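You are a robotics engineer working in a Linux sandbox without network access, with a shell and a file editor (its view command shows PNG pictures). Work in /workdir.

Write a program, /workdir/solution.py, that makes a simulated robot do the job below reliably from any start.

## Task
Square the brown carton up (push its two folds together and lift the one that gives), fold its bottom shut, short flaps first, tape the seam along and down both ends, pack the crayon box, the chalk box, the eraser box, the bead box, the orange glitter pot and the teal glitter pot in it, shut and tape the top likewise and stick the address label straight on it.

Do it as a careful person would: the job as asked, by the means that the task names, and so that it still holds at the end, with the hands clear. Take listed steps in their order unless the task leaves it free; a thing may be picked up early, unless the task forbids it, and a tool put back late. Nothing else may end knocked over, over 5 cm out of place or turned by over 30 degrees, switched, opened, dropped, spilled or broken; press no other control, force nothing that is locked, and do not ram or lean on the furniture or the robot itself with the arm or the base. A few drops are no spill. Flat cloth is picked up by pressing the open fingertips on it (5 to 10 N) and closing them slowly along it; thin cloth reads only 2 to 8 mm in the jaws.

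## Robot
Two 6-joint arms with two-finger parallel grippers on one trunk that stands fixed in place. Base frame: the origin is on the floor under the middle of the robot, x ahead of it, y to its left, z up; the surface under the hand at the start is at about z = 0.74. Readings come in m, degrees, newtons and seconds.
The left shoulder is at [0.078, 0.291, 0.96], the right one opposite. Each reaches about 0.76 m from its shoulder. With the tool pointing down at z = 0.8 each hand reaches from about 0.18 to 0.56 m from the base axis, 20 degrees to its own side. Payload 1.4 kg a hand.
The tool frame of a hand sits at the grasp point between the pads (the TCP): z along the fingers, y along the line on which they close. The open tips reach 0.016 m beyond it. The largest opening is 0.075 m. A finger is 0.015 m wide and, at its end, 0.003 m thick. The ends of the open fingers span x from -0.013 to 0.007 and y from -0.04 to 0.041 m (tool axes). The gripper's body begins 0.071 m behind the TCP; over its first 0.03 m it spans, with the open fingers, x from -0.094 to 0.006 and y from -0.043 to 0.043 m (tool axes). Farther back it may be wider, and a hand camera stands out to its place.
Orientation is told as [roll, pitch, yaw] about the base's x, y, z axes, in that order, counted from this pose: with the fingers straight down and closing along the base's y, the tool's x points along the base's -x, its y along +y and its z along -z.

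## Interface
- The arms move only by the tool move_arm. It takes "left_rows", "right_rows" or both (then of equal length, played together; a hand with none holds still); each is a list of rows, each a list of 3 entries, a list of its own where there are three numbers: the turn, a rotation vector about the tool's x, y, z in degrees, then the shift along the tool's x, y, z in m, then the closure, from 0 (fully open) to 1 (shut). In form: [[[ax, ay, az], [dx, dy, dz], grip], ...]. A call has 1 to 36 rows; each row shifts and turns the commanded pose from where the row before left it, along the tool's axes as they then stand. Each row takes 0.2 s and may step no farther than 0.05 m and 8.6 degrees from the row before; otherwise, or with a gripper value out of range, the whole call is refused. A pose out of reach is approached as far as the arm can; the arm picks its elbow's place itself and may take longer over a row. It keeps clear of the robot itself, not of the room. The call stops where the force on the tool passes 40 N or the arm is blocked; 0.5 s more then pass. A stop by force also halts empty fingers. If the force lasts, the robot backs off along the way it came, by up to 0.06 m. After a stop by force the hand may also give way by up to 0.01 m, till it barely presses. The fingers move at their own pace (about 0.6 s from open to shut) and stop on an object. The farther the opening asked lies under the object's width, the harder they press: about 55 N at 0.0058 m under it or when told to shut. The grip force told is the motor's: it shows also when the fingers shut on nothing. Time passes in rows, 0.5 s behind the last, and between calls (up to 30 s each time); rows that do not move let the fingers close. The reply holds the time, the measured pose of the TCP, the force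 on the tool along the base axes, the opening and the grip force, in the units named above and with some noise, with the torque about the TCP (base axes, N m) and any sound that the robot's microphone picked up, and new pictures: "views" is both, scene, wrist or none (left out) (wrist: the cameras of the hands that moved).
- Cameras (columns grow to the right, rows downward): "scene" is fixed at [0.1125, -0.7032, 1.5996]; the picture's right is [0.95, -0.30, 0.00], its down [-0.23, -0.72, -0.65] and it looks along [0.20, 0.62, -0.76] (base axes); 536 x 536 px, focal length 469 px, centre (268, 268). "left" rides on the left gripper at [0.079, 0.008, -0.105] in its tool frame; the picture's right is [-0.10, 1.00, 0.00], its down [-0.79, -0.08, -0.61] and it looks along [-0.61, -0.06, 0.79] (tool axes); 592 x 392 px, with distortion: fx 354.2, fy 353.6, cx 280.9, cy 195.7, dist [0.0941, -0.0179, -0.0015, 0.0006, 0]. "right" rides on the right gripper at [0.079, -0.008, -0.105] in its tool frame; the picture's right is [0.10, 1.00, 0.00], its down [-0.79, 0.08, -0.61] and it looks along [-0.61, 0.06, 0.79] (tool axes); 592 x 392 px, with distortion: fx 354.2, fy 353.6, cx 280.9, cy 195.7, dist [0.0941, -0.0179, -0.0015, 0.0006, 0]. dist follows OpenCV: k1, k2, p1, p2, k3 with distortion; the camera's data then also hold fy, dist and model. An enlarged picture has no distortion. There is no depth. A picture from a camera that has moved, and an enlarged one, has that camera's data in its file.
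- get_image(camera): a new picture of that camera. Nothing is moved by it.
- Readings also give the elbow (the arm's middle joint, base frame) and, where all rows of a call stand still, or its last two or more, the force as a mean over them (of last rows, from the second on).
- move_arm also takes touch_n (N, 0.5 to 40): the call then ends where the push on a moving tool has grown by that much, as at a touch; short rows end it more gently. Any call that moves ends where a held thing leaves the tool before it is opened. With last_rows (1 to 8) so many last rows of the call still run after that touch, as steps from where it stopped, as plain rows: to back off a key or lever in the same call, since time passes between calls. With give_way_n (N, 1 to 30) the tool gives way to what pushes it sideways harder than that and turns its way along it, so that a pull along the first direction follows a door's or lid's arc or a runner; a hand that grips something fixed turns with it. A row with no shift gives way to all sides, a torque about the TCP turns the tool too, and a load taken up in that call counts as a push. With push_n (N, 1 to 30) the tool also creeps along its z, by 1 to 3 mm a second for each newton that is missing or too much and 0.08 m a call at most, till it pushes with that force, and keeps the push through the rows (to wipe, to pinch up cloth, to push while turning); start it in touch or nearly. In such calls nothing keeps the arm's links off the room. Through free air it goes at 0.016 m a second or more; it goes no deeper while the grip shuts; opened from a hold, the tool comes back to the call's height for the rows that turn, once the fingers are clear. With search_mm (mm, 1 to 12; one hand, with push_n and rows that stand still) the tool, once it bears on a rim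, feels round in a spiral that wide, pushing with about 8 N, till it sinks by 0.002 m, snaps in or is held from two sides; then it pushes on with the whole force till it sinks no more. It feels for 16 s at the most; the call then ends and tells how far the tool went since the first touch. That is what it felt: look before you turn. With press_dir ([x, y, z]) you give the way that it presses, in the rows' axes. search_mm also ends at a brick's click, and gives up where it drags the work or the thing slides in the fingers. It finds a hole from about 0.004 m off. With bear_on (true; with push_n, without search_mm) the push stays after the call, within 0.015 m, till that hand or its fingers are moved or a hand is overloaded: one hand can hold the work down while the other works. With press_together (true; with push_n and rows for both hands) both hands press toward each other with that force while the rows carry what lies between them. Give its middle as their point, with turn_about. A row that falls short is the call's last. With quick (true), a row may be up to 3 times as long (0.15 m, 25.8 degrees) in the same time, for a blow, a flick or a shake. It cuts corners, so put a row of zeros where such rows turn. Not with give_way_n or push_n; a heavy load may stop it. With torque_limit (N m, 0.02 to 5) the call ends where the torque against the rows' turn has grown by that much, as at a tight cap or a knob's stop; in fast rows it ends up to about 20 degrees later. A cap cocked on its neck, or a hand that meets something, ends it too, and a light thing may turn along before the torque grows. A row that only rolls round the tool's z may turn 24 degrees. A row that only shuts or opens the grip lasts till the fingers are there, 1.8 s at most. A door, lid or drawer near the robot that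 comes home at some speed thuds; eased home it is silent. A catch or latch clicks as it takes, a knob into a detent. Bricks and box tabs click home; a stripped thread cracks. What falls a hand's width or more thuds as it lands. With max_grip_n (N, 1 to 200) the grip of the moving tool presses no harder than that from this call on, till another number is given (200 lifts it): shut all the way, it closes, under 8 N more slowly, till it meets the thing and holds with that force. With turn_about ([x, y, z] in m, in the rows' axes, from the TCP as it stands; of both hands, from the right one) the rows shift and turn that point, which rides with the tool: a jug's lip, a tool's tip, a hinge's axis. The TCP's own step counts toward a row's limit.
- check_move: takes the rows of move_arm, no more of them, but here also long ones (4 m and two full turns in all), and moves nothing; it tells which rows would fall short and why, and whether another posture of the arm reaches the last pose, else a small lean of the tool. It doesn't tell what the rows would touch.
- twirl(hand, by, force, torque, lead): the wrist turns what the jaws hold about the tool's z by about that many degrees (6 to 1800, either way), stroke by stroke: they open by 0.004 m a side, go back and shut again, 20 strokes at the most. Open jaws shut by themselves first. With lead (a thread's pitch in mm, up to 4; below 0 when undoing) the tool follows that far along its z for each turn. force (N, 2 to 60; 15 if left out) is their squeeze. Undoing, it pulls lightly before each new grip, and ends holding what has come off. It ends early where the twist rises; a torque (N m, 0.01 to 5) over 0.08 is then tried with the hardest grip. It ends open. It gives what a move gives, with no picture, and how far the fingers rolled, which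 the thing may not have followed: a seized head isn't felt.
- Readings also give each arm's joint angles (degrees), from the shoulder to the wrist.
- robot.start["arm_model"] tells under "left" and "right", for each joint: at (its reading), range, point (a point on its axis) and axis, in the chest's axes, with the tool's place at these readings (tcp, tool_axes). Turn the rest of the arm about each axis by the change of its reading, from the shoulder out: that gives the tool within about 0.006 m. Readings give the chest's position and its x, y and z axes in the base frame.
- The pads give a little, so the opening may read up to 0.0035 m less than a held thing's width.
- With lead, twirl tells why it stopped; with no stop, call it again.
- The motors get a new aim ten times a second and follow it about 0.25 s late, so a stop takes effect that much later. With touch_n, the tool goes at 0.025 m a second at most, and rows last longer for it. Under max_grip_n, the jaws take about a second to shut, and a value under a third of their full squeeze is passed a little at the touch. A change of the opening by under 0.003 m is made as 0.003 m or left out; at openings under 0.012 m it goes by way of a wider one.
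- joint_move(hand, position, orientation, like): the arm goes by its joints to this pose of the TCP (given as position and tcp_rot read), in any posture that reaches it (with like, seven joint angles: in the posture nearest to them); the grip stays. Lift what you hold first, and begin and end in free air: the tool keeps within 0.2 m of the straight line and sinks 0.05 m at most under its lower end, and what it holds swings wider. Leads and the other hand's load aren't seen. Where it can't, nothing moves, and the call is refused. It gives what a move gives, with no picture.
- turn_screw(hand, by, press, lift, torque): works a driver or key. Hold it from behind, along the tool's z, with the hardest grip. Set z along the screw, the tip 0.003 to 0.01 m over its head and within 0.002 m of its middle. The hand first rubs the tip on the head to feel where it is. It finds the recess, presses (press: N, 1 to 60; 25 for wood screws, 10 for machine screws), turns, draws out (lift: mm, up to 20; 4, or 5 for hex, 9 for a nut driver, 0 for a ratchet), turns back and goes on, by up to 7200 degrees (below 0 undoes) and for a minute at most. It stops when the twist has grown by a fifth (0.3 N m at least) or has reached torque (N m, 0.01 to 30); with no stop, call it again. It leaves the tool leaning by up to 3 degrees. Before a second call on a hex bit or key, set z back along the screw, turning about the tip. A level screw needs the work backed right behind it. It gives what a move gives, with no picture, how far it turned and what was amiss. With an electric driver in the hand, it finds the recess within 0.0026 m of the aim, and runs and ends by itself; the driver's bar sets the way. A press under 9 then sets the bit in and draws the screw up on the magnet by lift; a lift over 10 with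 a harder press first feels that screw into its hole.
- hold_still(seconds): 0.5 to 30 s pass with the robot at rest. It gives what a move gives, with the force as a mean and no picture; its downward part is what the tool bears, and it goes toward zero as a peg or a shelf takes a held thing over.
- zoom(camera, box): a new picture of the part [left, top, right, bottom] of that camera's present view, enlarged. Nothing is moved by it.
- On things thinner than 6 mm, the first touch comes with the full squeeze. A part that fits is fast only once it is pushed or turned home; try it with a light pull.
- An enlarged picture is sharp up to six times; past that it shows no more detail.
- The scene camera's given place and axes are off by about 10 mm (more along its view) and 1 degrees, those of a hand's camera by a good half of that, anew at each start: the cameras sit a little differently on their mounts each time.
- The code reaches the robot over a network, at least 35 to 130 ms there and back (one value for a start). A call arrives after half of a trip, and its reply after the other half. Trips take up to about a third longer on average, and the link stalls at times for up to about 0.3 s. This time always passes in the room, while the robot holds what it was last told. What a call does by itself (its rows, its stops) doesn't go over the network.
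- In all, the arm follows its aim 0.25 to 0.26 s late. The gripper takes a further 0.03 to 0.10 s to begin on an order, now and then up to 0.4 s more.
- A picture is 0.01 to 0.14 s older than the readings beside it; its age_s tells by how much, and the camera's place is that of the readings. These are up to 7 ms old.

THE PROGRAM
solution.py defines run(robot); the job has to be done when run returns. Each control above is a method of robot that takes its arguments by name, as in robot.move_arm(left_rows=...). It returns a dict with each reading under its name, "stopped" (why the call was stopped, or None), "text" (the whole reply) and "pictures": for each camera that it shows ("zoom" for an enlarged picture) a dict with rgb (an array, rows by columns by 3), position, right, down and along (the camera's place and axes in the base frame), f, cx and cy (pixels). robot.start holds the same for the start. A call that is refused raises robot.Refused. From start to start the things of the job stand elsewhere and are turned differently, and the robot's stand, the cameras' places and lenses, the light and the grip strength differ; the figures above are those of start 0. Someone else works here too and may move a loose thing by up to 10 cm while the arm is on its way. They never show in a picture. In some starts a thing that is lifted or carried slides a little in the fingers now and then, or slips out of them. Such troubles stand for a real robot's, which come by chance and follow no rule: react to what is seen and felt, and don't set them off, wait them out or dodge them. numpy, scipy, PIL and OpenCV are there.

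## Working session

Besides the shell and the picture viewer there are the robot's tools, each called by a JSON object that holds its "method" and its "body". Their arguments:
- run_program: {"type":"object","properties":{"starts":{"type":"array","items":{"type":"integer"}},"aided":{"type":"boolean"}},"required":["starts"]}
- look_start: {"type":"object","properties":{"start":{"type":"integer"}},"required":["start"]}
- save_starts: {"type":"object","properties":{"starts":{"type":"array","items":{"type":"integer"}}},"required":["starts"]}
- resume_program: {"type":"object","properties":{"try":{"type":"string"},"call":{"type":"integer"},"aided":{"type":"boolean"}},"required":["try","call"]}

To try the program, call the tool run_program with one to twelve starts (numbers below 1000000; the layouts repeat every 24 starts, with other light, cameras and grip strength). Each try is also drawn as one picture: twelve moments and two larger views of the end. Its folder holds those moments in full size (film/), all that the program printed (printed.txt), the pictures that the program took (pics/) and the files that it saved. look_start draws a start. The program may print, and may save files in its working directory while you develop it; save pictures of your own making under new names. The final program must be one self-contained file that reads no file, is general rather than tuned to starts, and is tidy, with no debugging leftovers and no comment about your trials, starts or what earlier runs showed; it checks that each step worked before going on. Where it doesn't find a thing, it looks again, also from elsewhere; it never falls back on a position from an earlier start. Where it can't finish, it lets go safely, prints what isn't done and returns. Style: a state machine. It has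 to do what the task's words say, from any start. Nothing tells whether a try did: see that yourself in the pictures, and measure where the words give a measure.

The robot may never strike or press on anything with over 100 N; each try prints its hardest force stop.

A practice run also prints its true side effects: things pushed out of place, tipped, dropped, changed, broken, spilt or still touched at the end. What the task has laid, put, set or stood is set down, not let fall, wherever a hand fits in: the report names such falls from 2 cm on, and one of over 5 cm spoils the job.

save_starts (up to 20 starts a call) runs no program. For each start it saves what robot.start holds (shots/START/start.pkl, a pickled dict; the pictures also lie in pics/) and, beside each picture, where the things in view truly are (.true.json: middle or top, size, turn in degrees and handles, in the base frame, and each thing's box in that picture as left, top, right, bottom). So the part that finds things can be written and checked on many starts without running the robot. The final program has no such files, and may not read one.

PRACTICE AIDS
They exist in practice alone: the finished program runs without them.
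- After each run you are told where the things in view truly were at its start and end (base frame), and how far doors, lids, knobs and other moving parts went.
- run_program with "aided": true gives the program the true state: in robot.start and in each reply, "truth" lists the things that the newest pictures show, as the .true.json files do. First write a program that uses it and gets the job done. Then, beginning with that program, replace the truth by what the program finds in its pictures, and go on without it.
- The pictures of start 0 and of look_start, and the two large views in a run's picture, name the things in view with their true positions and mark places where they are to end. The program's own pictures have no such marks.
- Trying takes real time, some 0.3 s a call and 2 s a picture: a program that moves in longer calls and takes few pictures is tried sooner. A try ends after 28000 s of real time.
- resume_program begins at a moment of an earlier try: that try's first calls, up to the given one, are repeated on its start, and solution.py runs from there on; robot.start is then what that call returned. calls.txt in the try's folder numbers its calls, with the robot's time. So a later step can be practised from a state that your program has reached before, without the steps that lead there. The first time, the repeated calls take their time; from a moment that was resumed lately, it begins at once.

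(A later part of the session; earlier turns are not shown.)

```bash
cd /workdir; cat src/g6_label.py
```

```text
# ---------------------------------------------------------------- the label
#
# The label's frame: x from the end that stands out of the feeder to the other, z up.

LABEL = vec(.114, .076)
LABEL_HEIGHT, FREE_LENGTH = TABLE + .075, .101
LAYING = (48, 38, 28, 18, 10)


def feeder_under(label):
    return block(label, (-.033, -.06, -.075), (.085, .06, -.001))


def label_place(carton):
    return carton.pose @ level(0, -.028, HINGE_HEIGHT[LEFT] + SKIN, 0)


def put_finger(body, hand, points, carton, force, partners):
    """Press shut fingertips on the lid at the first of these points; give tool axes that suit them all."""
    arm = body.arms[hand]
    R = body.attitude(hand, [points[0] + .03 * Z, *points[::-1]], [TABLE_TOP] + body.surroundings,
                      [[carton.hull]] * (len(points) + 1), partners)
    if arm.force.any():
        body.move(**{hand: [FREE, arm.aimed.shifted(.04 * Z)]}, speed=.08)
    body.approach(hand, tip_at(points[0] + .025 * Z, R), 1, 0)
    body.move(**{hand: [tip_at(points[0], R), -force * Z]}, speed=.05)
    return R


class Labelling:
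    """The right hand pinches the label's free end, draws it off, and lays it from its other end on.

    The pinch has a bearing in the label's plane and one or the other finger on top. The hand cannot be
    held level, so the held end is pitched and twisted, at the feeder and over the lid, as far as needed."""

    def __init__(self, body, label, carton):
        self.body, self.label, self.carton, self.taken = body, label, carton, False
        others = [TABLE_TOP] + [thing for name, thing in body.things.items() if name not in ("carton", "feeder")]
        at_feeder = [(pitch, twist) for pitch in (0, 10, 20, 30, 40) for twist in (0, 10, 20, 30, 38)]
        at_lid = [(turn, pitch, twist) for turn in (0, 180) for pitch in (20, 30, 40) for twist in (0, 10, 20, 28)]
        steep, plans = ATTITUDES[ATTITUDES[:, 2, 2] < -.6][::2], []
        for pinch in [(bearing, flip) for bearing in range(-100, 101, 10) for flip in (1, -1)]:
            picks = body.easiest("right", [self.drawing(pinch, *bend) for bend in at_feeder], others + [carton.hull],
                                 width=.02, touched=[feeder_under(label)])
            lays = body.easiest("right", [[self.choose(pinch, *bend).pose(LAYING[0], .012), self.pose(LAYING[-1]), self.off(.03)]
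                                          for bend in at_lid], others + [feeder_under(label)], width=.01,
                                touched=[carton.hull])
            pick_costs = crowding(picks[:, None], 14) + [.01 * pitch ** 2 + .02 * twist ** 2 for pitch, twist in at_feeder]
            lay_costs = crowding(lays[:, None], 14) + [.005 * pitch ** 2 + .1 * twist ** 2 for _, pitch, twist in at_lid]
            pick, lay = pick_costs.argmin(), lay_costs.argmin()
            if min(picks[pick], lays[lay]) > -3:
                self.choose(pinch, *at_lid[lay])
                pin = body.ease("left", tip_at(self.pin, steep), width=0, touched=[carton.hull],
                                partner=body.right.angles(self.pose(LAYING[-1]))).max()
                plans.append((pick_costs[pick] + lay_costs[lay] + crowding(vec(pin), 16), pinch, at_feeder[pick], at_lid[lay]))
        if not plans:
            raise Trouble("the label is out of reach")
        _, pinch, pick, lay = min(plans)
        log("  label", min(plans))
        self.way = self.drawing(pinch, *pick)
        self.choose(pinch, *lay)

    @staticmethod
    def holding(point, pinch, pitch, twist):
        """The hand in the label's axes, with the middle of the held end at a point."""
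        bearing, flip = pinch
        R = rot(Y, pitch) @ rot(X, -np.sign(bearing) * twist) @ rot(Z, bearing) @ axes(X, y=flip * Z)
        return tip_at(point - .021 * np.clip(bearing / 40, -1, 1) * Y, R)

    def drawing(self, pinch, pitch, twist):
        """The hand before the label, on it, and drawing it out and up."""
        on = self.holding(-.045 * X, pinch, pitch, twist)
        return [self.label @ on.shifted(by) for by in
                (-.03 * unit(on.R[:, 2] * vec(1, 1, 0)), 0, vec(-.02, 0, .015), vec(-.005, 0, .11))]

    def choose(self, pinch, turn, pitch, twist):
        self.hold = pinch, pitch, twist
        self.place = self.aim = label_place(self.carton).turned(rot(Z, turn), label_place(self.carton).p)
        return self

    @property
    def pin(self):
        return self.place @ vec(.032, 0, .001) + .012 * self.carton.pose.R[:, 1]

    def pose(self, slope, above=0.0):
        """The hand while the label slopes down to its place on the lid."""
        pinch, pitch, twist = self.hold
        held = vec(LABEL[0] / 2 - FREE_LENGTH * cos(slope), 0, FREE_LENGTH * sin(slope) + above + .0003 * twist)
        return self.aim @ self.holding(held, pinch, max(pitch, slope - 18), twist)

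    def off(self, distance):
        """The hand when it has slid so far off the laid label."""
        pose = self.pose(LAYING[-1])
        return pose.shifted(distance * (unit(-pose.R[:, 2] * vec(1, 1, 0) - self.place.R[:, 0]) + .27 * Z))

    def take(self):
        """Jaws that shut hard by the feeder's edge may stop the arm, but hold the label all the same."""
        body = self.body
        before, on, *drawn = self.way
        body.approach("right", before, closure(.03), 0)
        body.move(right=on, speed=.05)
        body.settle("right")
        self.taken = True
        with suppress(Trouble):
            body.move(right=[closure(.022), closure(.014), 1, 1, 1])
        body.move(right=[1, *drawn], speed=.04)

    def bring(self):
        self.body.right.carry(self.holding(np.zeros(3), self.hold[0], 0, 0).inverse(), vec((.04, 0, -.02, .045), (.08, 0, -.045, .045)))
        self.body.travel("right", self.pose(LAYING[0], .05), pace=.7)
        self.body.right.carry()
        self.lower()

    def lower(self):
        """Until the far end just lies on the lid, where it does not stick yet."""
        self.body.move(right=self.pose(LAYING[0], .012), speed=.08)
        self.body.settle("right")
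        self.body.move(right=[self.pose(slope) for slope in LAYING[:3]], speed=.04)
        self.body.settle("right", tries=1)

    def correct(self, seen):
        """Lift it off again and lay it so that what is seen comes to its place."""
        self.body.move(right=self.pose(LAYING[1], .012), speed=.04)
        self.aim = self.place @ seen.inverse() @ self.aim
        self.lower()

    def stick(self):
        body = self.body
        body.move(right=[self.pose(slope) for slope in LAYING[3:]], speed=.04)
        put_finger(body, "left", [self.pin], self.carton, 11, [body.right.q])
        self.taken = False
        body.move(right=[closure(.016)] * 3)
        body.move(right=self.off(.045), speed=.04)
        body.move(left=[FREE, body.left.aimed.shifted(.04 * Z)], speed=.08)
        body.park("left", "right")


def smooth(body, carton, label):
    """The left hand holds the carton while the right one strokes the label down toward the end that was held."""
    strokes = [[label @ vec(x, y, .001) for x in (.048, -.08)] for y in (0, -.025, .025)]
    ends = [point for stroke in strokes for point in stroke]
    put_finger(body, "left", [carton.pose @ vec(0, .055, HINGE_HEIGHT[LEFT] + SKIN)], carton, 14,
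               body.right.angles(stack([tip_at(point, pointing(60, 25)) for point in ends])))
    R = put_finger(body, "right", ends, carton, 6, [body.left.q])
    for k, (start, end) in enumerate(strokes):
        if k:
            body.move(right=[tip_at(start + .015 * Z, R), tip_at(start, R), -6 * Z], speed=.08)
        body.move(right=(tip_at(end, R), 2 * unit(end - start) - 6 * Z), speed=.06); log("   stroke", ints(1000 * label.local(body.right.tip)))
        body.move(right=(tip_at(end + .015 * Z, R), FREE), speed=.08)
    body.move(left=[FREE, body.left.aimed.shifted(.04 * Z)], speed=.08)
```

```bash
cd /workdir; cat src/a_head.py src/b_arm.py
```

```text
"""Erect, tape, pack, close and label a carton with two soft arms.

The job is a state machine (class Job). The arms first calibrate themselves on the flat carton.
Lengths are in metres, angles in degrees, places in the robot's base frame.
"""
import re
from collections import Counter, namedtuple
from contextlib import suppress

import cv2
import numpy as np
from scipy import ndimage
from scipy.optimize import least_squares
from scipy.spatial.transform import Rotation, Slerp

X, Y, Z = np.eye(3)
HANDS = ("left", "right")
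SIDE = {"left": 1.0, "right": -1.0}
TABLE = 0.74


class Trouble(Exception):
    """A step did not work and could not be put right."""


# ---------------------------------------------------------------- geometry

def vec(*numbers):
    return np.array(numbers, float)


def norm(v):
    return float(np.linalg.norm(v))


def unit(v):
    return np.asarray(v, float) / (np.linalg.norm(v, axis=-1, keepdims=True) + 1e-12)


def dot(a, b):
    return (a * b).sum(-1)


def sin(degrees):
    return np.sin(np.radians(degrees))


def cos(degrees):
    return np.cos(np.radians(degrees))


def angle_of(x, y):
    return np.degrees(np.arctan2(y, x))


def heading(v):
    return float(angle_of(v[0], v[1]))


def wrap(angle, period=360.0):
    return (angle + period / 2) % period - period / 2


def rot(axis, degrees):
    x, y, z = unit(axis)
    cross = np.array([[0, -z, y], [z, 0, -x], [-y, x, 0]])
    return np.eye(3) + sin(degrees) * cross + (1 - cos(degrees)) * cross @ cross


def rotvec(R):
    return np.degrees(Rotation.from_matrix(R).as_rotvec())


def from_rotvec(v):
    return rot(v, norm(v))


def axes(z, x=None, y=None):
    """Right-handed axes from the z axis and a hint for one of the others."""
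    z = unit(z)
    y = unit(np.cross(z, x)) if x is not None else unit(np.asarray(y, float) - np.dot(y, z) * z)
    return np.column_stack([np.cross(y, z), y, z])


class Pose(namedtuple("Pose", "p R")):
    """A place and a turn. `a @ b` chains poses, `a @ points` maps points out of the frame."""

    def __matmul__(self, other):
        if isinstance(other, Pose):
            return Pose(self.p + self.R @ other.p, self.R @ other.R)
        return self.p + np.asarray(other, float) @ self.R.T

    def inverse(self):
        return Pose(-self.R.T @ self.p, self.R.T)

    def local(self, points):
        return (np.asarray(points, float) - self.p) @ self.R

    def shifted(self, by):
        return Pose(self.p + by, self.R)

    def turned(self, R, about):
        return Pose(about + R @ (self.p - about), R @ self.R)

    def toward(self, other, part):
        turn = from_rotvec(part * rotvec(self.R.T @ other.R))
        return Pose(self.p + part * (other.p - self.p), self.R @ turn)

    @property
    def yaw(self):
        return heading(self.R[:, 0])


def stack(poses):
    return Pose(np.array([pose.p for pose in poses]), np.array([pose.R for pose in poses]))


def level(x, y, z, yaw):
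    return Pose(vec(x, y, z), rot(Z, yaw))


Block = namedtuple("Block", "pose half")


def block(frame, low, high):
    """The box between two corners of a frame."""
    low, high = np.asarray(low, float), np.asarray(high, float)
    return Block(Pose(frame @ ((low + high) / 2), frame.R), np.abs(high - low) / 2)


def moved(box, frame):
    return Block(frame @ box.pose, box.half)


def distance_to(box, points):
    beyond = np.abs(box.pose.local(points)) - box.half
    return np.linalg.norm(np.maximum(beyond, 0), axis=-1) + np.minimum(beyond.max(-1), 0)


def corners_of(box):
    return box.pose @ (vec(*[(x, y, z) for x in (-1, 1) for y in (-1, 1) for z in (-1, 1)]) * box.half)


def gap(box, others):
    """The least distance between the corners of one box and the others, or theirs and it."""
    return min(distance_to(a, corners_of(b)).min() for other in others for a, b in ((box, other), (other, box)))


def near(frame, other, distance, turn):
    return norm((frame.p - other.p)[:2]) < distance and abs(wrap(frame.yaw - other.yaw)) < turn


def inside(corners, points):
    """How far points lie inside a convex outline."""
    sides = unit(np.roll(corners, -1, 0) - corners)
    return dot(points[..., None, :2] - corners, sides[:, ::-1] * vec(-1, 1)).min(-1)


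BASE = level(0, 0, 0, 0)


# ---------------------------------------------------------------- the arms

DOWN = np.diag([-1.0, 1.0, -1.0])
TIP = vec(-0.003, 0, 0.016)
WIDEST = 0.075
LIMITS = vec((-148, 173), (-88, 118), (2, 175), (-88, 88), (2, 178), (-118, 118))
FRICTION = vec(0.25, 1.05, 0.9, 1.05, 0.95, 0.9)
WIND_UP = 0.075
STIFFNESS = np.radians(vec(80, 80, 80, 10, 10, 10))

# An arm's errors: joint zeros, shift and tilt of its foot, sag of four joints under their load,
# shift and tilt of its camera. The usual values, and how far they may lie from them.
USUAL_ERRORS = vec(0, 0, .3, 1.2, .8, 0, .006, 0, 0, 0, -.8, 0, .06, .04, .45, .9, 0, 0, 0, 0, 0, 0)
ERROR_SPREAD = vec(.3, .8, .6, 1.5, 1.5, 6, .006, .005, .005, .5, .6, .3, .06, .08, .2, .4,
                   .005, .005, .005, .45, .45, .45)

# Balls that cover the hand, in the tool's axes: x, y, z, radius.
FINGER_BALLS = vec((-.003, .002, .008, .008), (-.002, .004, -.008, .008), (-.017, .004, -.009, .008),
                   (-.005, .008, -.026, .011), (-.029, .007, -.028, .011), (-.008, .012, -.05, .014),
                   (-.042, .011, -.045, .013), (-.063, .011, -.055, .012), (-.082, .011, -.061, .011))
LINKS, TIP_BALLS, HAND_BALLS = 9, [9, 10, 11, 18, 19, 20], range(9, 41)
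ELBOW_ROOM = .018
PALM_BALLS = vec(*[(x, y, -.086, .017) for x in (-.009, -.044, -.079) for y in (-.031, 0, .031)],
                 (-.044, 0, -.125, .036), (-.082, 0, -.118, .018), (.018, 0, -.122, .011),
                 (.046, 0, -.12, .011), (.082, 0, -.116, .021))


def chain(hand, q):
    """Tool places, tool axes, points along the links and joint loads for rows of joint angles."""
    s = SIDE[hand]
    q = np.atleast_2d(q)[:, :, None]
    out = cos(q[:, 0]) * X - s * sin(q[:, 0]) * Y
    across = np.cross(Z, out)

    def pitched(angle):
        return cos(angle) * out - sin(angle) * Z, sin(angle) * out + cos(angle) * Z

    shoulder = vec(.06, .3 * s, .96) + .02 * out
    elbow = shoulder + .264 * pitched(q[:, 1])[1]
    ahead, above = pitched(q[:, 1] + q[:, 2] - 90)
    wrist = elbow + .245 * ahead + .06 * above
    link, up = pitched(q[:, 1] + q[:, 2] + q[:, 3] - 90)
    knuckle = wrist + .074 * link
    swing, roll = s * (q[:, 4] - 90), -s * q[:, 5]
    z = cos(swing) * link + sin(swing) * across
    side = cos(swing) * across - sin(swing) * link
    x = sin(roll) * side - cos(roll) * up
    p = knuckle + .1663 * z + .044 * x
    masses = [(1, 1.47, (shoulder + elbow) / 2), (2, .98, (elbow + wrist) / 2),
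              (3, .47, .3 * wrist + .7 * knuckle), (4, 1.0, knuckle + .052 * z)]
    joints = [(1, shoulder, across), (2, elbow, across), (3, wrist, across), (4, knuckle, s * up)]
    loads = [sum((np.cross(middle - at, -9.81 * mass * Z) * axis).sum(1)
                 for link_number, mass, middle in masses if link_number >= number)
             for number, at, axis in joints]
    links = [shoulder, elbow, elbow + .06 * above, wrist, knuckle, knuckle + .055 * up]
    return p, np.stack([x, np.cross(z, x), z], -1), np.stack(links, 1), np.stack(loads, 1)


def joint_angles(hand, pose):
    """The joint angles (elbow up) of one or many tool poses; beyond reach the elbow leaves its range."""
    s = SIDE[hand]
    x, z = pose.R[..., 0], pose.R[..., 2]
    knuckle = pose.p - .1663 * z - .044 * x - vec(.06, .3 * s, .96)
    out = unit(knuckle * vec(1, 1, 0))
    across = np.cross(Z, out)
    link = unit(z - dot(z, across)[..., None] * across)
    wrist = knuckle - .074 * link - .02 * out
    upper, fore = .264, np.hypot(.245, .06)
    span = (dot(wrist, wrist) - upper ** 2 - fore ** 2) / (2 * upper * fore)
    bend = np.degrees(np.arccos(np.clip(span, -1, 1)))
    q2 = angle_of(wrist[..., 2], dot(wrist, out)) - angle_of(upper + fore * cos(bend), fore * sin(bend))
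    q3 = bend + angle_of(.245, .06) - 100 * np.maximum(span - 1, 0)
    q4 = wrap(angle_of(dot(link, out), -link[..., 2]) - q2 - q3 + 90)
    q5 = 90 + s * angle_of(dot(z, link), dot(z, across))
    under = np.cross(across, link)
    q6 = -s * angle_of(dot(under, x), dot(np.cross(under, x), z))
    return np.stack([-s * angle_of(out[..., 0], out[..., 1]), q2, q3, q4, q5, q6], -1)


def levers(hand, q, point):
    """Joint torques (rows) for a newton along each base axis (columns) at a point of the tool."""
    p, R, _, _ = chain(hand, (q[..., None, :] + .01 * np.vstack([np.zeros(6), np.eye(6)])).reshape(-1, 6))
    places = (p + R @ point).reshape(*q.shape[:-1], 7, 3)
    return (places[..., 1:, :] - places[..., :1, :]) / np.radians(.01)


def room_in_joints(q):
    """Degrees left to the nearest joint stop, to a straight or folded elbow or to a locked wrist."""
    q = np.asarray(q)
    stops = np.minimum(q - LIMITS[:, 0], LIMITS[:, 1] - q).min(-1)
    return np.min([stops, (q[..., 2] - 24) / 2, 162 - q[..., 2], 78 - np.abs(q[..., 4] - 90)], 0)


def foot_error(hand, errors):
    foot, tilt = vec(.06, .3 * SIDE[hand], .919), from_rotvec(errors[9:12])
    return Pose(foot - tilt @ foot + errors[6:9], tilt)


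def joint_errors(hand, q, errors):
    return errors[:6] + np.pad(errors[12:16] * chain(hand, q)[3], ((0, 0), (1, 1)))


def true_chain(hand, q, errors):
    """Where the tool and the links really are at these motor angles."""
    p, R, links, _ = chain(hand, q + joint_errors(hand, q, errors))
    foot = foot_error(hand, errors)
    return foot @ p, foot.R @ R, foot @ links


def read_pose(reply, hand):
    turn = Rotation.from_euler("xyz", reply[hand + "_tcp_rot"], degrees=True).as_matrix()
    return Pose(np.array(reply[hand + "_position"], float), turn @ DOWN)


def pointing(toward, tilt, roll=0.0):
    """Tool axes: straight down, then tilted so that the fingers point toward a heading, then rolled."""
    return rot(Z, toward) @ rot(Y, -tilt) @ DOWN @ rot(Z, roll)


def tip_at(point, R):
    """The tool pose that puts the middle between the fingertips at a point."""
    return Pose(np.asarray(point, float) - R @ TIP, R)


def drawn_back(pose, distance):
    return pose.shifted(-distance * pose.R[:, 2])


def closure(width):
    return float(np.clip(1 - width / WIDEST, 0, 1))


class Arm:
    """One arm: its calibration, its last readings and what it was last told."""

    def __init__(self, hand, reply):
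        self.hand, self.foot = hand, vec(.06, .3 * SIDE[hand], .919)
        self.errors = USUAL_ERRORS.copy()
        self.sent = read_pose(reply, hand)
        self.aim = joint_angles(hand, self.sent)
        self.lead = self.bias = np.zeros(6)
        self.force = np.zeros(3)
        self.carry()
        self.read(reply)
        self.astray = True
        self.grip = closure(self.width)
        picture = reply["pictures"][hand]
        self.mount = self.sent.inverse() @ Camera(picture).pose

    def read(self, reply):
        self.q = joint_angles(self.hand, read_pose(reply, self.hand))
        self.width, self.joints = reply[self.hand + "_gripper_width"], list(reply[self.hand + "_joint angles"])

    def carry(self, held=None, balls=np.zeros((0, 4)), weight=0.0, weight_at=np.zeros(3)):
        """Note what the hand holds: its frame in the tool's axes, balls that cover it and its weight."""
        frame = BASE if held is None else held
        self.held, self.load = held, np.c_[frame @ balls[:, :3], balls[:, 3]]
        self.weight, self.weight_at, self.presses_at = weight, frame @ weight_at, TIP

    @property
    def pinching(self):
        return self.grip == 1 and self.width > .0012

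    def pose_at(self, q):
        p, R, _ = true_chain(self.hand, q, self.errors)
        return Pose(p[0], R[0])

    @property
    def strain(self):
        """How far each motor is behind its command."""
        return self.aim + self.lead + self.bias - self.q

    def bias_for(self, q, force):
        """How far beyond these angles the soft motors must be sent to bear the load and press."""
        if not self.weight and not force.any():
            return np.zeros(6)
        return (levers(self.hand, q, self.presses_at) @ force
                + levers(self.hand, q, self.weight_at)[..., 2] * self.weight) / STIFFNESS

    def force_for(self, deflection):
        """The force at the pressing point that best explains so much give in the motors."""
        per_newton = levers(self.hand, self.q, self.presses_at) / STIFFNESS[:, None]
        return np.linalg.lstsq(per_newton / FRICTION[:, None], deflection / FRICTION, rcond=None)[0]

    @property
    def felt(self):
        """The force with which the hand presses."""
        return self.force_for(self.strain - self.bias_for(self.q, np.zeros(3)))

    @property
    def wanting(self):
        """The further force that would bring the hand to its aim."""
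        return self.force_for(self.aim - self.q + WIND_UP * self.strain)

    @property
    def pose(self):
        return self.pose_at(self.q - WIND_UP * self.strain)

    @property
    def aimed(self):
        return self.pose_at(self.aim)

    @property
    def tip(self):
        return self.pose @ TIP

    @property
    def lag(self):
        return self.tip - self.aimed @ TIP

    def angles(self, pose):
        """The motor angles that really bring the tool to a pose, or to each of a stack of poses."""
        foot = foot_error(self.hand, self.errors).inverse()
        q = joint_angles(self.hand, Pose(foot @ pose.p, foot.R @ pose.R))
        return q - joint_errors(self.hand, q.reshape(-1, 6), self.errors).reshape(q.shape)

    def room(self, *poses):
        return float(room_in_joints(self.angles(stack(poses))).min())

    def in_joints(self, rows):
        """Rows of (pose, grip, force) with motor angles for the poses. The arm stops short of poses just beyond its reach."""
        q, reached, least = self.aim, self.aimed, min(-3, room_in_joints(self.aim) - 1)
        for pose, grip, force in rows:
            if self.room(pose) > least:
                q, reached = self.angles(pose), pose
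            elif norm(pose.p - reached.p) > .03:
                raise Trouble(f"the {self.hand} arm cannot reach")
            yield q, grip, force

    def balls(self, q, width=None):
        """Middles (rows by balls by 3) and radii of balls that cover the arm and its load."""
        p, R, links = true_chain(self.hand, q, self.errors)
        finger = FINGER_BALLS + vec(0, (self.width if width is None else width) / 2, 0, 0)
        tool = np.vstack([finger, finger * vec(1, -1, 1, 1), PALM_BALLS, self.load])
        spots = [(0, 1, .5, .05), (0, 1, .8, .05), (1, 2, .3, .06), (2, 3, .25, .04), (2, 3, .5, .04),
                 (2, 3, .75, .04), (2, 3, 1, .045), (3, 4, 1, .038), (4, 5, 1, .04)]
        along = np.stack([links[:, a] + part * (links[:, b] - links[:, a]) for a, b, part, _ in spots], 1)
        middles = np.concatenate([along, p[:, None] + np.einsum("nij,kj->nki", R, tool[:, :3])], 1)
        return middles, np.r_[[spot[3] for spot in spots], tool[:, 3]]

    def claim(self, q, middles, radii, force):
        """The arm's balls as the other arm must shun them. The robot also guards the links where they are told to be."""
        radii = radii + ELBOW_ROOM * (np.arange(len(radii)) < 6)
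        if not force.any():
            return middles, radii
        told = self.balls(q + self.bias_for(q, force))[0]
        return np.concatenate([middles, told[:, :LINKS]], 1), np.r_[radii, radii[:LINKS]]
```

```bash
cd /workdir; cat src/d_body.py
```

```text
# ---------------------------------------------------------------- moving and looking

STAND = block(BASE, (-.16, -.44, .5), (.16, .44, .935))
MAST = block(BASE, (-.16, -.05, .8), (-.03, .05, 1.7))
CLUTTER = block(BASE, (.15, -1, .5), (1.2, 1, .80))
PARKING = {"left": (55, 75, 95, 115), "right": (-77, -95, -115)}
TABLE_TOP = block(BASE, (.15, -1, .5), (1.2, 1, TABLE))
HAND_ROOM, STAND_ROOM, FREE_AIR = .025, .016, .022
FREE = np.zeros(3)
SIGHT = unit(vec(0, -.15, 1))
ATTITUDES = np.array([pointing(toward, tilt, roll) for toward in range(-120, 121, 20) for tilt in (12, 24, 36, 48, 60, 72)
                      for roll in range(-180, 180, 30)])


def crowding(rooms, enough=18):
    """The cost of the poses on a way (last axis) that have less than enough room."""
    return (np.maximum(enough - rooms, 0) ** 2).sum(-1)


def smoothest(rooms, costs=0.0):
    """One attitude for each row of rooms, with room in each and little turning between them."""
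    turns = np.degrees(np.arccos(np.clip((np.einsum("aij,bij->ab", ATTITUDES, ATTITUDES) - 1) / 2, -1, 1)))
    total, choices = 30 * ATTITUDES[:, 2, 2], []
    for cost in crowding(rooms[:, :, None]) + costs:
        steps = total + .04 * turns ** 2
        choices.append(steps.argmin(1))
        total = steps.min(1) + cost
    chosen = [total.argmin()]
    for choice in choices[:0:-1]:
        chosen.insert(0, choice[chosen[0]])
    log("  attitudes", ints([r[c] for r, c in zip(rooms, chosen)]), ints(100 * ATTITUDES[chosen[0], :, 2]), ints(100 * ATTITUDES[chosen[-1], :, 2]))
    return ATTITUDES[chosen]


class Body:
    """Both arms and the cameras, worked in true coordinates."""

    def __init__(self, robot):
        self.robot = robot
        self.arms = {hand: Arm(hand, robot.start) for hand in HANDS}
        self.left, self.right = self.arms["left"], self.arms["right"]
        self.scene = Camera(robot.start["pictures"]["scene"])
        self.scene_error = BASE
        self.gains = {name: colour_gains(Camera(picture).rgb) for name, picture in robot.start["pictures"].items()}
        self.things, self.heard = {}, ""
        self.random = np.random.default_rng(1)
        self.parks = {hand: self.parking(hand) for hand in HANDS}

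    def parking(self, hand):
        """The pose beside the robot in which an arm hides least of the work from the scene camera."""
        arm = self.arms[hand]
        points = np.vstack([grid(*area).reshape(-1, 3) for area in (
            ((.25, -.45), (.75, .55), .04, TABLE), ((.28, -.2), (.64, .22), .03, TABLE), ((.36, -.17), (.58, .07), .03, .93))])
        poses = {toward: Pose(arm.foot + vec(.31 * cos(toward), .31 * sin(toward), .031), rot(Z, toward - 15 * SIDE[hand]) @ DOWN)
                 for toward in PARKING[hand]}
        return poses[min(poses, key=lambda toward: self.hidden(hand, arm.angles(poses[toward]), points) + .0004 * abs(toward))]

    def hidden(self, hand, q, points):
        """The part of these points that an arm hides from the scene camera."""
        eye = self.scene.pose.p
        middles, radii = self.arms[hand].balls(q[None])
        return (np.linalg.norm(np.cross(unit(points - eye)[:, None], middles[0] - eye), axis=-1) < radii).any(1).mean()

    def read(self, reply):
        for arm in self.arms.values():
            arm.read(reply)
        self.heard += "".join(re.findall("heard:.*", reply["text"]))
        return reply

    def other(self, hand):
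        return self.right if hand == "left" else self.left

    def play(self, paths, **options):
        """Run rows of (motor angles, grip, force) for one or both hands.

        Each joint is told a little more than wanted, to make up for its friction."""
        count = max(len(path) for path in paths.values())
        commands = {hand: [] for hand in paths}
        for hand, path in paths.items():
            arm = self.arms[hand]
            aim, lead = arm.aim, arm.lead
            for q, grip, force in list(path) + [path[-1]] * (count - len(path)):
                pushed = np.clip(lead + 4 * (q - aim), np.minimum(lead, -FRICTION), np.maximum(lead, FRICTION))
                aim, lead, bias = q, pushed, arm.bias_for(q, force)
                p, R, _, _ = chain(hand, np.clip(aim + lead + bias, LIMITS[:, 0] + .5, LIMITS[:, 1] - .5))
                commands[hand].append((Pose(p[0], R[0]), grip, aim, lead, bias, force))
        steps, origins = {hand: [] for hand in paths}, []
        for k in range(count):
            spans = {hand: (commands[hand][k - 1][0] if k else self.arms[hand].sent, commands[hand][k][0])
                     for hand in paths}
            parts = int(max(max(norm(b.p - a.p) / .0495, norm(rotvec(a.R.T @ b.R)) / 8.5)
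                            for a, b in spans.values())) + 1
            origins += [k] * parts
            for hand, (a, b) in spans.items():
                steps[hand] += [(a.toward(b, (n + 1) / parts),) + commands[hand][k][1:] for n in range(parts)]
        for first in range(0, len(origins), 36):
            stopped = self.send({hand: rows[first:first + 36] for hand, rows in steps.items()}, options)
            if stopped:
                harmless = re.search(r"row (\d+).*(the held thing left|short by 0\.00)", stopped)
                if not harmless or any(self.arms[hand].held and self.arms[hand].width < .01 for hand in paths):
                    raise Trouble(stopped[:100])
                done = origins[min(first + int(harmless[1]), len(origins)) - 1] + ("short" in harmless[2])
                if done < count:
                    self.play({hand: path[min(done, len(path) - 1):] for hand, path in paths.items()}, **options)
                return

    def send(self, steps, options):
        """One call of the robot; gives the reason if it ended early."""
        arguments = dict(options)
        for hand, rows in steps.items():
            arm = self.arms[hand]
            arguments[hand + "_rows"] = []
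            for pose, arm.grip, arm.aim, arm.lead, arm.bias, arm.force in rows:
                step = arm.sent.inverse() @ pose
                arguments[hand + "_rows"].append([rotvec(step.R).tolist(), step.p.tolist(), float(arm.grip)])
                arm.sent = pose
        reply = self.read(self.robot.move_arm(**arguments))
        stopped = reply["stopped"] or next((line for line in reply["text"].splitlines() if "out of reach" in line), None)
        if stopped:
            self.left.astray = self.right.astray = True
            for hand in steps:
                arm = self.arms[hand]
                arm.sent, arm.aim, arm.force = read_pose(reply, hand), arm.q, np.zeros(3)
                arm.lead = arm.bias = np.zeros(6)
        return stopped

    def move(self, left=None, right=None, speed=.15, spin=35, **options):
        """Take the hands through poses in straight lines, in step with each other.

        An entry is a pose, a grip, a force to press with, or a tuple of these."""
        ways = {hand: way if isinstance(way, list) else [way]
                for hand, way in (("left", left), ("right", right)) if way is not None}
        paths = {hand: [] for hand in ways}
        now = {hand: [self.arms[hand].aimed, self.arms[hand].grip, self.arms[hand].force] for hand in ways}
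        for k in range(max(len(way) for way in ways.values())):
            goals = {hand: list(now[hand]) for hand in ways}
            for hand, way in ways.items():
                entry = way[min(k, len(way) - 1)]
                for part in entry if type(entry) is tuple else [entry]:
                    goals[hand][0 if isinstance(part, Pose) else 1 + np.ndim(part)] = part
            rows = int(max(max(norm(goals[hand][0].p - now[hand][0].p) / speed,
                               norm(rotvec(now[hand][0].R.T @ goals[hand][0].R)) / spin,
                               norm(goals[hand][2] - now[hand][2]) / 12)
                           for hand in ways) * 5 - 1e-3) + 1
            for hand, (goal, grip, force) in goals.items():
                start, _, before = now[hand]
                paths[hand] += [(start.toward(goal, part), grip, before + part * (force - before))
                                for part in np.arange(1, rows + 1) / rows]
            now = goals
        self.play({hand: list(self.arms[hand].in_joints(path)) for hand, path in paths.items()}, **options)

    def settle(self, *hands, within=.0015, tries=3):
        """In free air, work off what friction and load have left of the way."""
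        for _ in range(tries):
            paths = {}
            for arm in (self.arms[hand] for hand in hands):
                pose, aimed = arm.pose, arm.aimed
                if norm(pose.p - aimed.p) + .002 * norm(rotvec(pose.R.T @ aimed.R)) > within + .001:
                    short = arm.aim - arm.q + WIND_UP * arm.strain
                    way = np.sign(short)
                    enough = np.maximum(way * arm.lead + np.abs(short), np.minimum(
                        .85 * FRICTION, way * arm.strain + 1.7 * FRICTION))
                    arm.lead = np.where(np.abs(short) > .12, way * np.minimum(enough, 4 + arm.weight), arm.lead)
                    paths[arm.hand] = [(arm.aim, arm.grip, arm.force)] * 2
            if not paths:
                return
            self.play(paths)

    def bear(self, hand, way, along=vec(1, 1, 1)):
        """Go through (pose, force) steps against something that yields, pressing harder where the hand lags along these axes."""
        more = np.zeros(3)
        for pose, force in way:
            self.move(**{hand: (pose, force + more)}, speed=.06)
            more = more + .7 * along * self.arms[hand].wanting; arms("bear", [hand])
            more *= min(1, 5 / (norm(more) + 1e-9))

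    def drag(self, lefts, rights, force):
        """Press a thing on the table with both hands and lead it through poses, pulling harder where they lag."""
        pulls = np.zeros((2, 3))
        for poses in [*zip(lefts, rights), (lefts[-1], rights[-1])]:
            self.move(*((pose, pull - force * Z) for pose, pull in zip(poses, pulls)), speed=.05, spin=20); arms("drag")
            pulls = (pulls + .5 * vec(self.left.wanting, self.right.wanting) * vec(1, 1, 0)).clip(-3, 3)

    def clamp(self, lefts, rights, force):
        """Lead a thing between the two hands' fingertips through poses, as long as it stays between them.

        They press along the line between them as it is at each step, or else the soft arms would skew."""
        span = norm(lefts[0] @ TIP - rights[0] @ TIP)
        for left, right in zip([lefts[0], *lefts], [rights[0], *rights]):
            axis = unit(self.left.tip - self.right.tip)
            self.move((left, -force * axis), (right, force * axis), speed=.05, spin=20); arms("clamp")
            if norm(self.left.tip - self.right.tip) < span - .022:
                return

    def shove(self, lefts, rights, pushes):
        """Push a thing through poses with a fingertip of each hand, ever harder while they lag."""
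        forces = np.zeros((2, 1))
        for k in [*range(1, len(lefts)), *[-1] * 12]:
            self.move(*zip((lefts[k], rights[k]), forces * pushes[k]), speed=.05, spin=20); arms("shove %s" % forces.ravel().round(1))
            lags = -dot(vec(self.left.lag, self.right.lag), pushes[k])
            if k < 0 and lags.sum() < .004:
                return
            forces = (forces + 90 * lags[:, None]).clip(0, 7)

    def shut(self, hand, force=200):
        """Close the jaws with at most this force, and wait until they are at rest."""
        for _ in range(4):
            before = self.arms[hand].width
            self.move(**{hand: [1] * 3}, max_grip_n=force)
            if before - self.arms[hand].width < .001:
                return

    def wait(self, seconds):
        self.read(self.robot.hold_still(seconds=seconds))

    def clearance(self, hand, q, obstacles, partner=None, width=None, touched=(), force=FREE):
        """For each row of motor angles, the least distance of the arm and its load from things.

        Only the fingertips may meet what is `touched`; `partner` is the other arm's motor angles."""
        arm, other = self.arms[hand], self.other(hand)
        middles, radii = arm.balls(q, width)
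        gaps = [(distance_to(box, middles) - radii).min(1) for box in obstacles]
        gaps += [np.delete(distance_to(box, middles) - radii, TIP_BALLS, 1).min(1) + .004 for box in touched]
        slim = np.minimum(radii, .022)
        slim[HAND_BALLS] += STAND_ROOM
        gaps += [(distance_to(box, middles[:, 4:]) - slim[4:]).min(1) for box in (STAND, MAST)]
        own = np.linalg.norm(middles[:, LINKS:, None] - middles[:, None, :3], axis=-1)
        gaps.append((own - radii[LINKS:, None] - radii[:3]).min((1, 2)) - .04)
        if partner is not None:
            mine, my_radii = arm.claim(q, middles, radii, force)
            theirs, their_radii = other.claim(partner, *other.balls(partner), other.force)
            apart = np.linalg.norm(mine[:, :, None] - theirs[0], axis=-1)
            gaps.append((apart - my_radii[:, None] - their_radii).min((1, 2)) - HAND_ROOM)
        return np.min(gaps, 0)

    def ease(self, hand, poses, obstacles=(), **more):
        """For a stack of poses: the room at each, in degrees or millimetres, whichever is less."""
        q = self.arms[hand].angles(poses)
        room = room_in_joints(q)
        hopeful = room > -5
        if hopeful.any():
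            room[hopeful] = np.minimum(room[hopeful], 1000 * self.clearance(hand, q[hopeful], obstacles, **more) + 5)
        return room

    def easiest(self, hand, ways, obstacles=(), **more):
        """For ways of equally many poses: the least room on each."""
        poses = stack([pose for way in ways for pose in way])
        return self.ease(hand, poses, obstacles, **more).reshape(len(ways), -1).min(1)

    def rooms(self, hand, points, obstacles, touched):
        """The room for shut fingertips at each point (rows) in each attitude; `touched` has a list for each point."""
        return np.array([self.ease(hand, tip_at(point, ATTITUDES), obstacles, width=0, touched=there)
                         for point, there in zip(points, touched)])

    def attitude(self, hand, points, obstacles, touched, partners, upright=30, force=FREE):
        """The tool axes with the most room for shut fingertips at these points, wherever the other arm is."""
        rooms = self.rooms(hand, points, obstacles, touched)
        chosen = np.argsort(-np.min(rooms, 0))[:250]
        rooms = [room[chosen] for room in rooms] + [
            self.ease(hand, tip_at(point, ATTITUDES[chosen]), width=0, partner=q, force=force)
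            for q in partners for point in points[1:]]
        best = np.argmin(crowding(np.transpose(rooms)) + upright * ATTITUDES[chosen, 2, 2])
        log("  attitude", hand, ints(np.array(rooms)[:, best]), ints(100 * ATTITUDES[chosen[best], :, 2]))
        return ATTITUDES[chosen[best]]

    @property
    def outlines(self):
        """What a hand in free air keeps away from."""
        return [CLUTTER, *(getattr(thing, "hull", thing) for thing in self.things.values())]

    @property
    def surroundings(self):
        """All things but the carton."""
        return [thing for name, thing in self.things.items() if name != "carton"]

    @property
    def solids(self):
        """The same in detail, for a hand that is in among it."""
        return [TABLE_TOP, *(part for thing in self.things.values() for part in getattr(thing, "panels", [thing]))]

    def way_out(self, hand, q, width=None):
        """Motor angles of a short straight way from these angles into free air."""
        arm, more = self.arms[hand], dict(partner=self.other(hand).q, width=width)
        if self.clearance(hand, q[None], self.outlines, **more)[0] > FREE_AIR:
            return q[None]
        pose, count = arm.pose_at(q), 1500
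        mix, scatter, length = self.random.uniform((0, 0, .015), (1, 1, .2), (count, 3)).T[:, :, None]
        shift = length * unit(mix * Z - (1 - mix) * pose.R[:, 2] + .5 * scatter * self.random.normal(size=(count, 3)))
        turn = 2.5 * length * scatter * self.random.normal(size=(count, 3))

        def angles(chosen, parts):
            R = Rotation.from_rotvec((turn[chosen, None] * parts[:, None] ** 2).reshape(-1, 3)).as_matrix()
            tips = pose @ TIP + (shift[chosen, None] * parts[:, None]).reshape(-1, 3)
            return arm.angles(tip_at(tips, R @ pose.R))

        least_room = min(3.0, room_in_joints(q))
        ends = angles(np.arange(count), np.ones(1))
        lack = np.maximum(FREE_AIR - self.clearance(hand, ends, self.outlines, **more),
                          .01 * (least_room - room_in_joints(ends))).clip(0)
        cost = length[:, 0] + .1 * np.linalg.norm(turn, axis=1) + 20 * lack
        chosen, parts = np.argsort(cost)[:160], np.linspace(0, 1, 11)
        ways = angles(chosen, parts)
        gaps = self.clearance(hand, ways, self.solids, **more).reshape(len(chosen), -1)
        wanted = np.minimum(.015, gaps[:, :1] + .25 * length[chosen] * parts)
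        lack = np.maximum(wanted - gaps, .01 * (least_room - room_in_joints(ways).reshape(gaps.shape))).max(1)
        best = np.argmin(cost[chosen] + 20 * lack)
        if lack[best] > .004 or cost[chosen[best]] > .25: log("way_out", hand, "lack %.3f cost %.2f start %.3f" % (lack[best], cost[chosen[best]], gaps[0, 0]))
        return ways.reshape(len(chosen), -1, 6)[best]

    def route(self, hand, start, goal, width=None):
        """Motor angles of a way through free air: straight, or by one or two stops."""
        more = dict(obstacles=self.outlines, partner=self.other(hand).q, width=width)
        ends = np.array([start, goal])
        at_ends = self.clearance(hand, ends, **more) - .003
        room = min(3.0, *room_in_joints(ends))

        def shortfall(stops):
            q = np.vstack([np.linspace(a, b, int(np.abs(b - a).max() / 2.5) + 2) for a, b in zip(stops, stops[1:])])
            wanted = np.minimum(.03, (at_ends + .0007 * np.abs(q[:, None] - ends).max(-1)).min(1))
            return max((wanted - self.clearance(hand, q, **more)).max(), .01 * (room - room_in_joints(q).min()))

        ways = [[start, goal]]
        for k in range(400):
            spread = vec(20, 22, 22, 25, 18, 10) * (.2 + k / 200)
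            parts = [self.random.uniform(.15, .85)] if k % 2 else [.15, .85]
            lifted = spread * (self.random.normal(size=6) - vec(0, .7, .2, .3, 0, 0))
            ways.append([start] + [start + part * (goal - start) + lifted
                                   + .4 * spread * self.random.normal(size=6) for part in parts] + [goal])
        ways.sort(key=lambda stops: sum(norm((b - a) * vec(2, 2, 2, 1, 1, .5)) for a, b in zip(stops, stops[1:])))
        best, least = None, np.inf
        for k in range(1200):
            stops = ways[k] if k < len(ways) else [start, *(
                stop + 5 * self.random.normal(size=6) for stop in (best if len(best) > 2 else ways[1])[1:-1]), goal]
            lack = shortfall(stops)
            if lack < least:
                best, least = stops, lack
            if least <= .00001 * k:
                return best
        raise Trouble(f"no free way for the {hand} arm")

    def leave(self, hand):
        """Draw the hand out from among things."""
        self.follow(hand, [(self.way_out(hand, self.arms[hand].aim), .45, self.arms[hand].grip)])

    def regain(self, hand):
        """Rows are steps from the commanded pose, which is only roughly known after a stop. So name it outright."""
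        arm = self.arms[hand]
        self.leave(hand)
        turn = Rotation.from_matrix(arm.sent.R @ DOWN).as_euler("xyz", degrees=True)
        with suppress(self.robot.Refused):
            reply = self.robot.joint_move(hand=hand, position=arm.sent.p.tolist(), orientation=turn.tolist(), like=arm.joints)
            arm.astray = bool(self.read(reply)["stopped"])

    def travel(self, hand, pose, grip=None, pace=1.0):
        """Go to a pose through free air, round whatever is in the way."""
        arm = self.arms[hand]
        if arm.astray:
            self.regain(hand)
        goal = arm.angles(pose)
        if room_in_joints(goal) < -3:
            raise Trouble(f"the {hand} arm cannot reach")
        width = None if grip is None else WIDEST * (1 - grip)
        out, into = self.way_out(hand, arm.aim), self.way_out(hand, goal, width)[::-1]
        across = self.route(hand, out[-1], into[0], None if grip is None else max(width, arm.width))
        grip = arm.grip if grip is None else grip
        self.follow(hand, [(out, .45, arm.grip), (np.array(across), pace, grip), (into, .45, grip)])

    def follow(self, hand, legs):
        """Run legs of (stops, pace, grip), straight in the motors' angles from stop to stop."""
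        path = []
        for stops, pace, grip in legs:
            if len(stops) < 2:
                continue
            q = np.vstack([np.linspace(a, b, 12, endpoint=False) for a, b in zip(stops, stops[1:])] + [stops[-1]])
            p, R, _, _ = chain(hand, q)
            turns = Rotation.from_matrix(R[:-1].transpose(0, 2, 1) @ R[1:]).magnitude()
            rows = np.max([np.linalg.norm(np.diff(p, axis=0), axis=1) / .042, np.degrees(turns) / 7.5,
                           np.abs(np.diff(q, axis=0)).max(1) / 11], 0) / pace
            rows = np.r_[0, np.cumsum(rows)]
            times = np.r_[np.linspace(0, rows[-1], int(rows[-1]) + 2)[1:], rows[-1]]
            path += [(vec(*(np.interp(t, rows, joint) for joint in q.T)), grip, FREE) for t in times]
        if path:
            self.play({hand: path})

    def approach(self, hand, pose, grip=None, back=.05):
        """Travel to where a straight run along the fingers leads to the pose."""
        self.travel(hand, drawn_back(pose, back), grip)
        self.settle(hand)

    def park(self, *hands):
        for hand in hands:
            if norm(self.arms[hand].aimed.p - self.parks[hand].p) > .03:
                self.travel(hand, self.parks[hand])

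    def eye(self, hand):
        """The true pose of a hand's camera in the tool's axes."""
        arm = self.arms[hand]
        return Pose(arm.mount.p + arm.errors[16:19], from_rotvec(arm.errors[19:22]) @ arm.mount.R)

    def picture(self, name, box=None):
        """A picture, or an enlarged part of one, in the table's usual colours and with the camera's true pose."""
        if box is None:
            camera = Camera(self.robot.get_image(camera=name)["pictures"][name])
        else:
            camera = Camera(self.robot.zoom(camera=name, box=[int(side) for side in box])["pictures"]["zoom"])
        self.gains[name] = colour_gains(camera.rgb, self.gains[name])
        if self.gains[name] is not None:
            camera.rgb = camera.rgb * self.gains[name].astype(np.float32)
        camera.pose = self.scene_error @ camera.pose if name == "scene" else self.arms[name].pose @ self.eye(name)
        for arm in self.arms.values():
            middles, radii = arm.balls(arm.q[None])
            camera.hide(middles[0], radii)
        return camera

    def look(self, around, size=.25):
        """The scene camera's picture, enlarged round a point."""
        seen = self.scene.placed(self.scene_error @ self.scene.pose)
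        rows, columns = seen.clear.shape
        half = min(seen.f[0] * size / norm(around - seen.pose.p), rows / 2 - 1)
        u, v = np.clip(seen.project(around), half, vec(columns, rows) - half - 1)
        return self.picture("scene", (u - half, v - half, u + half, v + half))

    def overview(self):
        """The scene camera's whole picture at twice its size, pieced together from four."""
        v, u = (side // 2 for side in self.scene.clear.shape)
        pieces = [[self.picture("scene", (left, top, left + u, top + v)) for left in (0, u)] for top in (0, v)]
        camera = pieces[0][0]
        camera.rgb, camera.clear = (np.vstack([np.hstack([getattr(piece, part) for piece in row]) for row in pieces])
                                    for part in ("rgb", "clear"))
        return camera

    def viewpoint(self, hand, target, distance, R):
        """The tool pose with these axes whose camera has the target over the fingertips."""
        return Pose(target - R @ (self.eye(hand) @ (distance * SIGHT)), R)

    def lookout(self, hand, target, distance, side=Z):
        """The tool pose from which a hand's camera sees a target, from as near and as much from one side as the arm easily gets."""
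        arm, views = self.arms[hand], []
        for farther in (0, .25, .5, .8):
            poses = self.viewpoint(hand, target, distance * (1 + farther), ATTITUDES)
            rooms = self.ease(hand, poses, self.outlines, partner=self.other(hand).q)
            costs = (crowding(rooms[:, None], 28) + 300 * ATTITUDES @ self.eye(hand).R @ SIGHT @ unit(side)
                     + .15 * np.abs(arm.angles(poses) - arm.aim).sum(1) + 500 * farther)
            views.append((costs.min(), Pose(poses.p[costs.argmin()], poses.R[costs.argmin()])))
        return min(views, key=lambda view: view[0])[1]

    def view(self, hand, target, distance=.28, side=Z):
        self.travel(hand, self.lookout(hand, target, distance, side), 0)
        self.wait(.5)
        return self.picture(hand)

    @property
    def idle(self):
        """The hands that neither hold nor press anything."""
        return [hand for hand, arm in self.arms.items() if arm.held is None and not arm.pinching and not arm.force.any()]

    def unblock(self, points):
        """Park the idle hands that hide some of these points from the scene camera."""
        for hand in self.idle:
            if self.hidden(hand, self.arms[hand].q, points) > .08:
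                self.park(hand)
```

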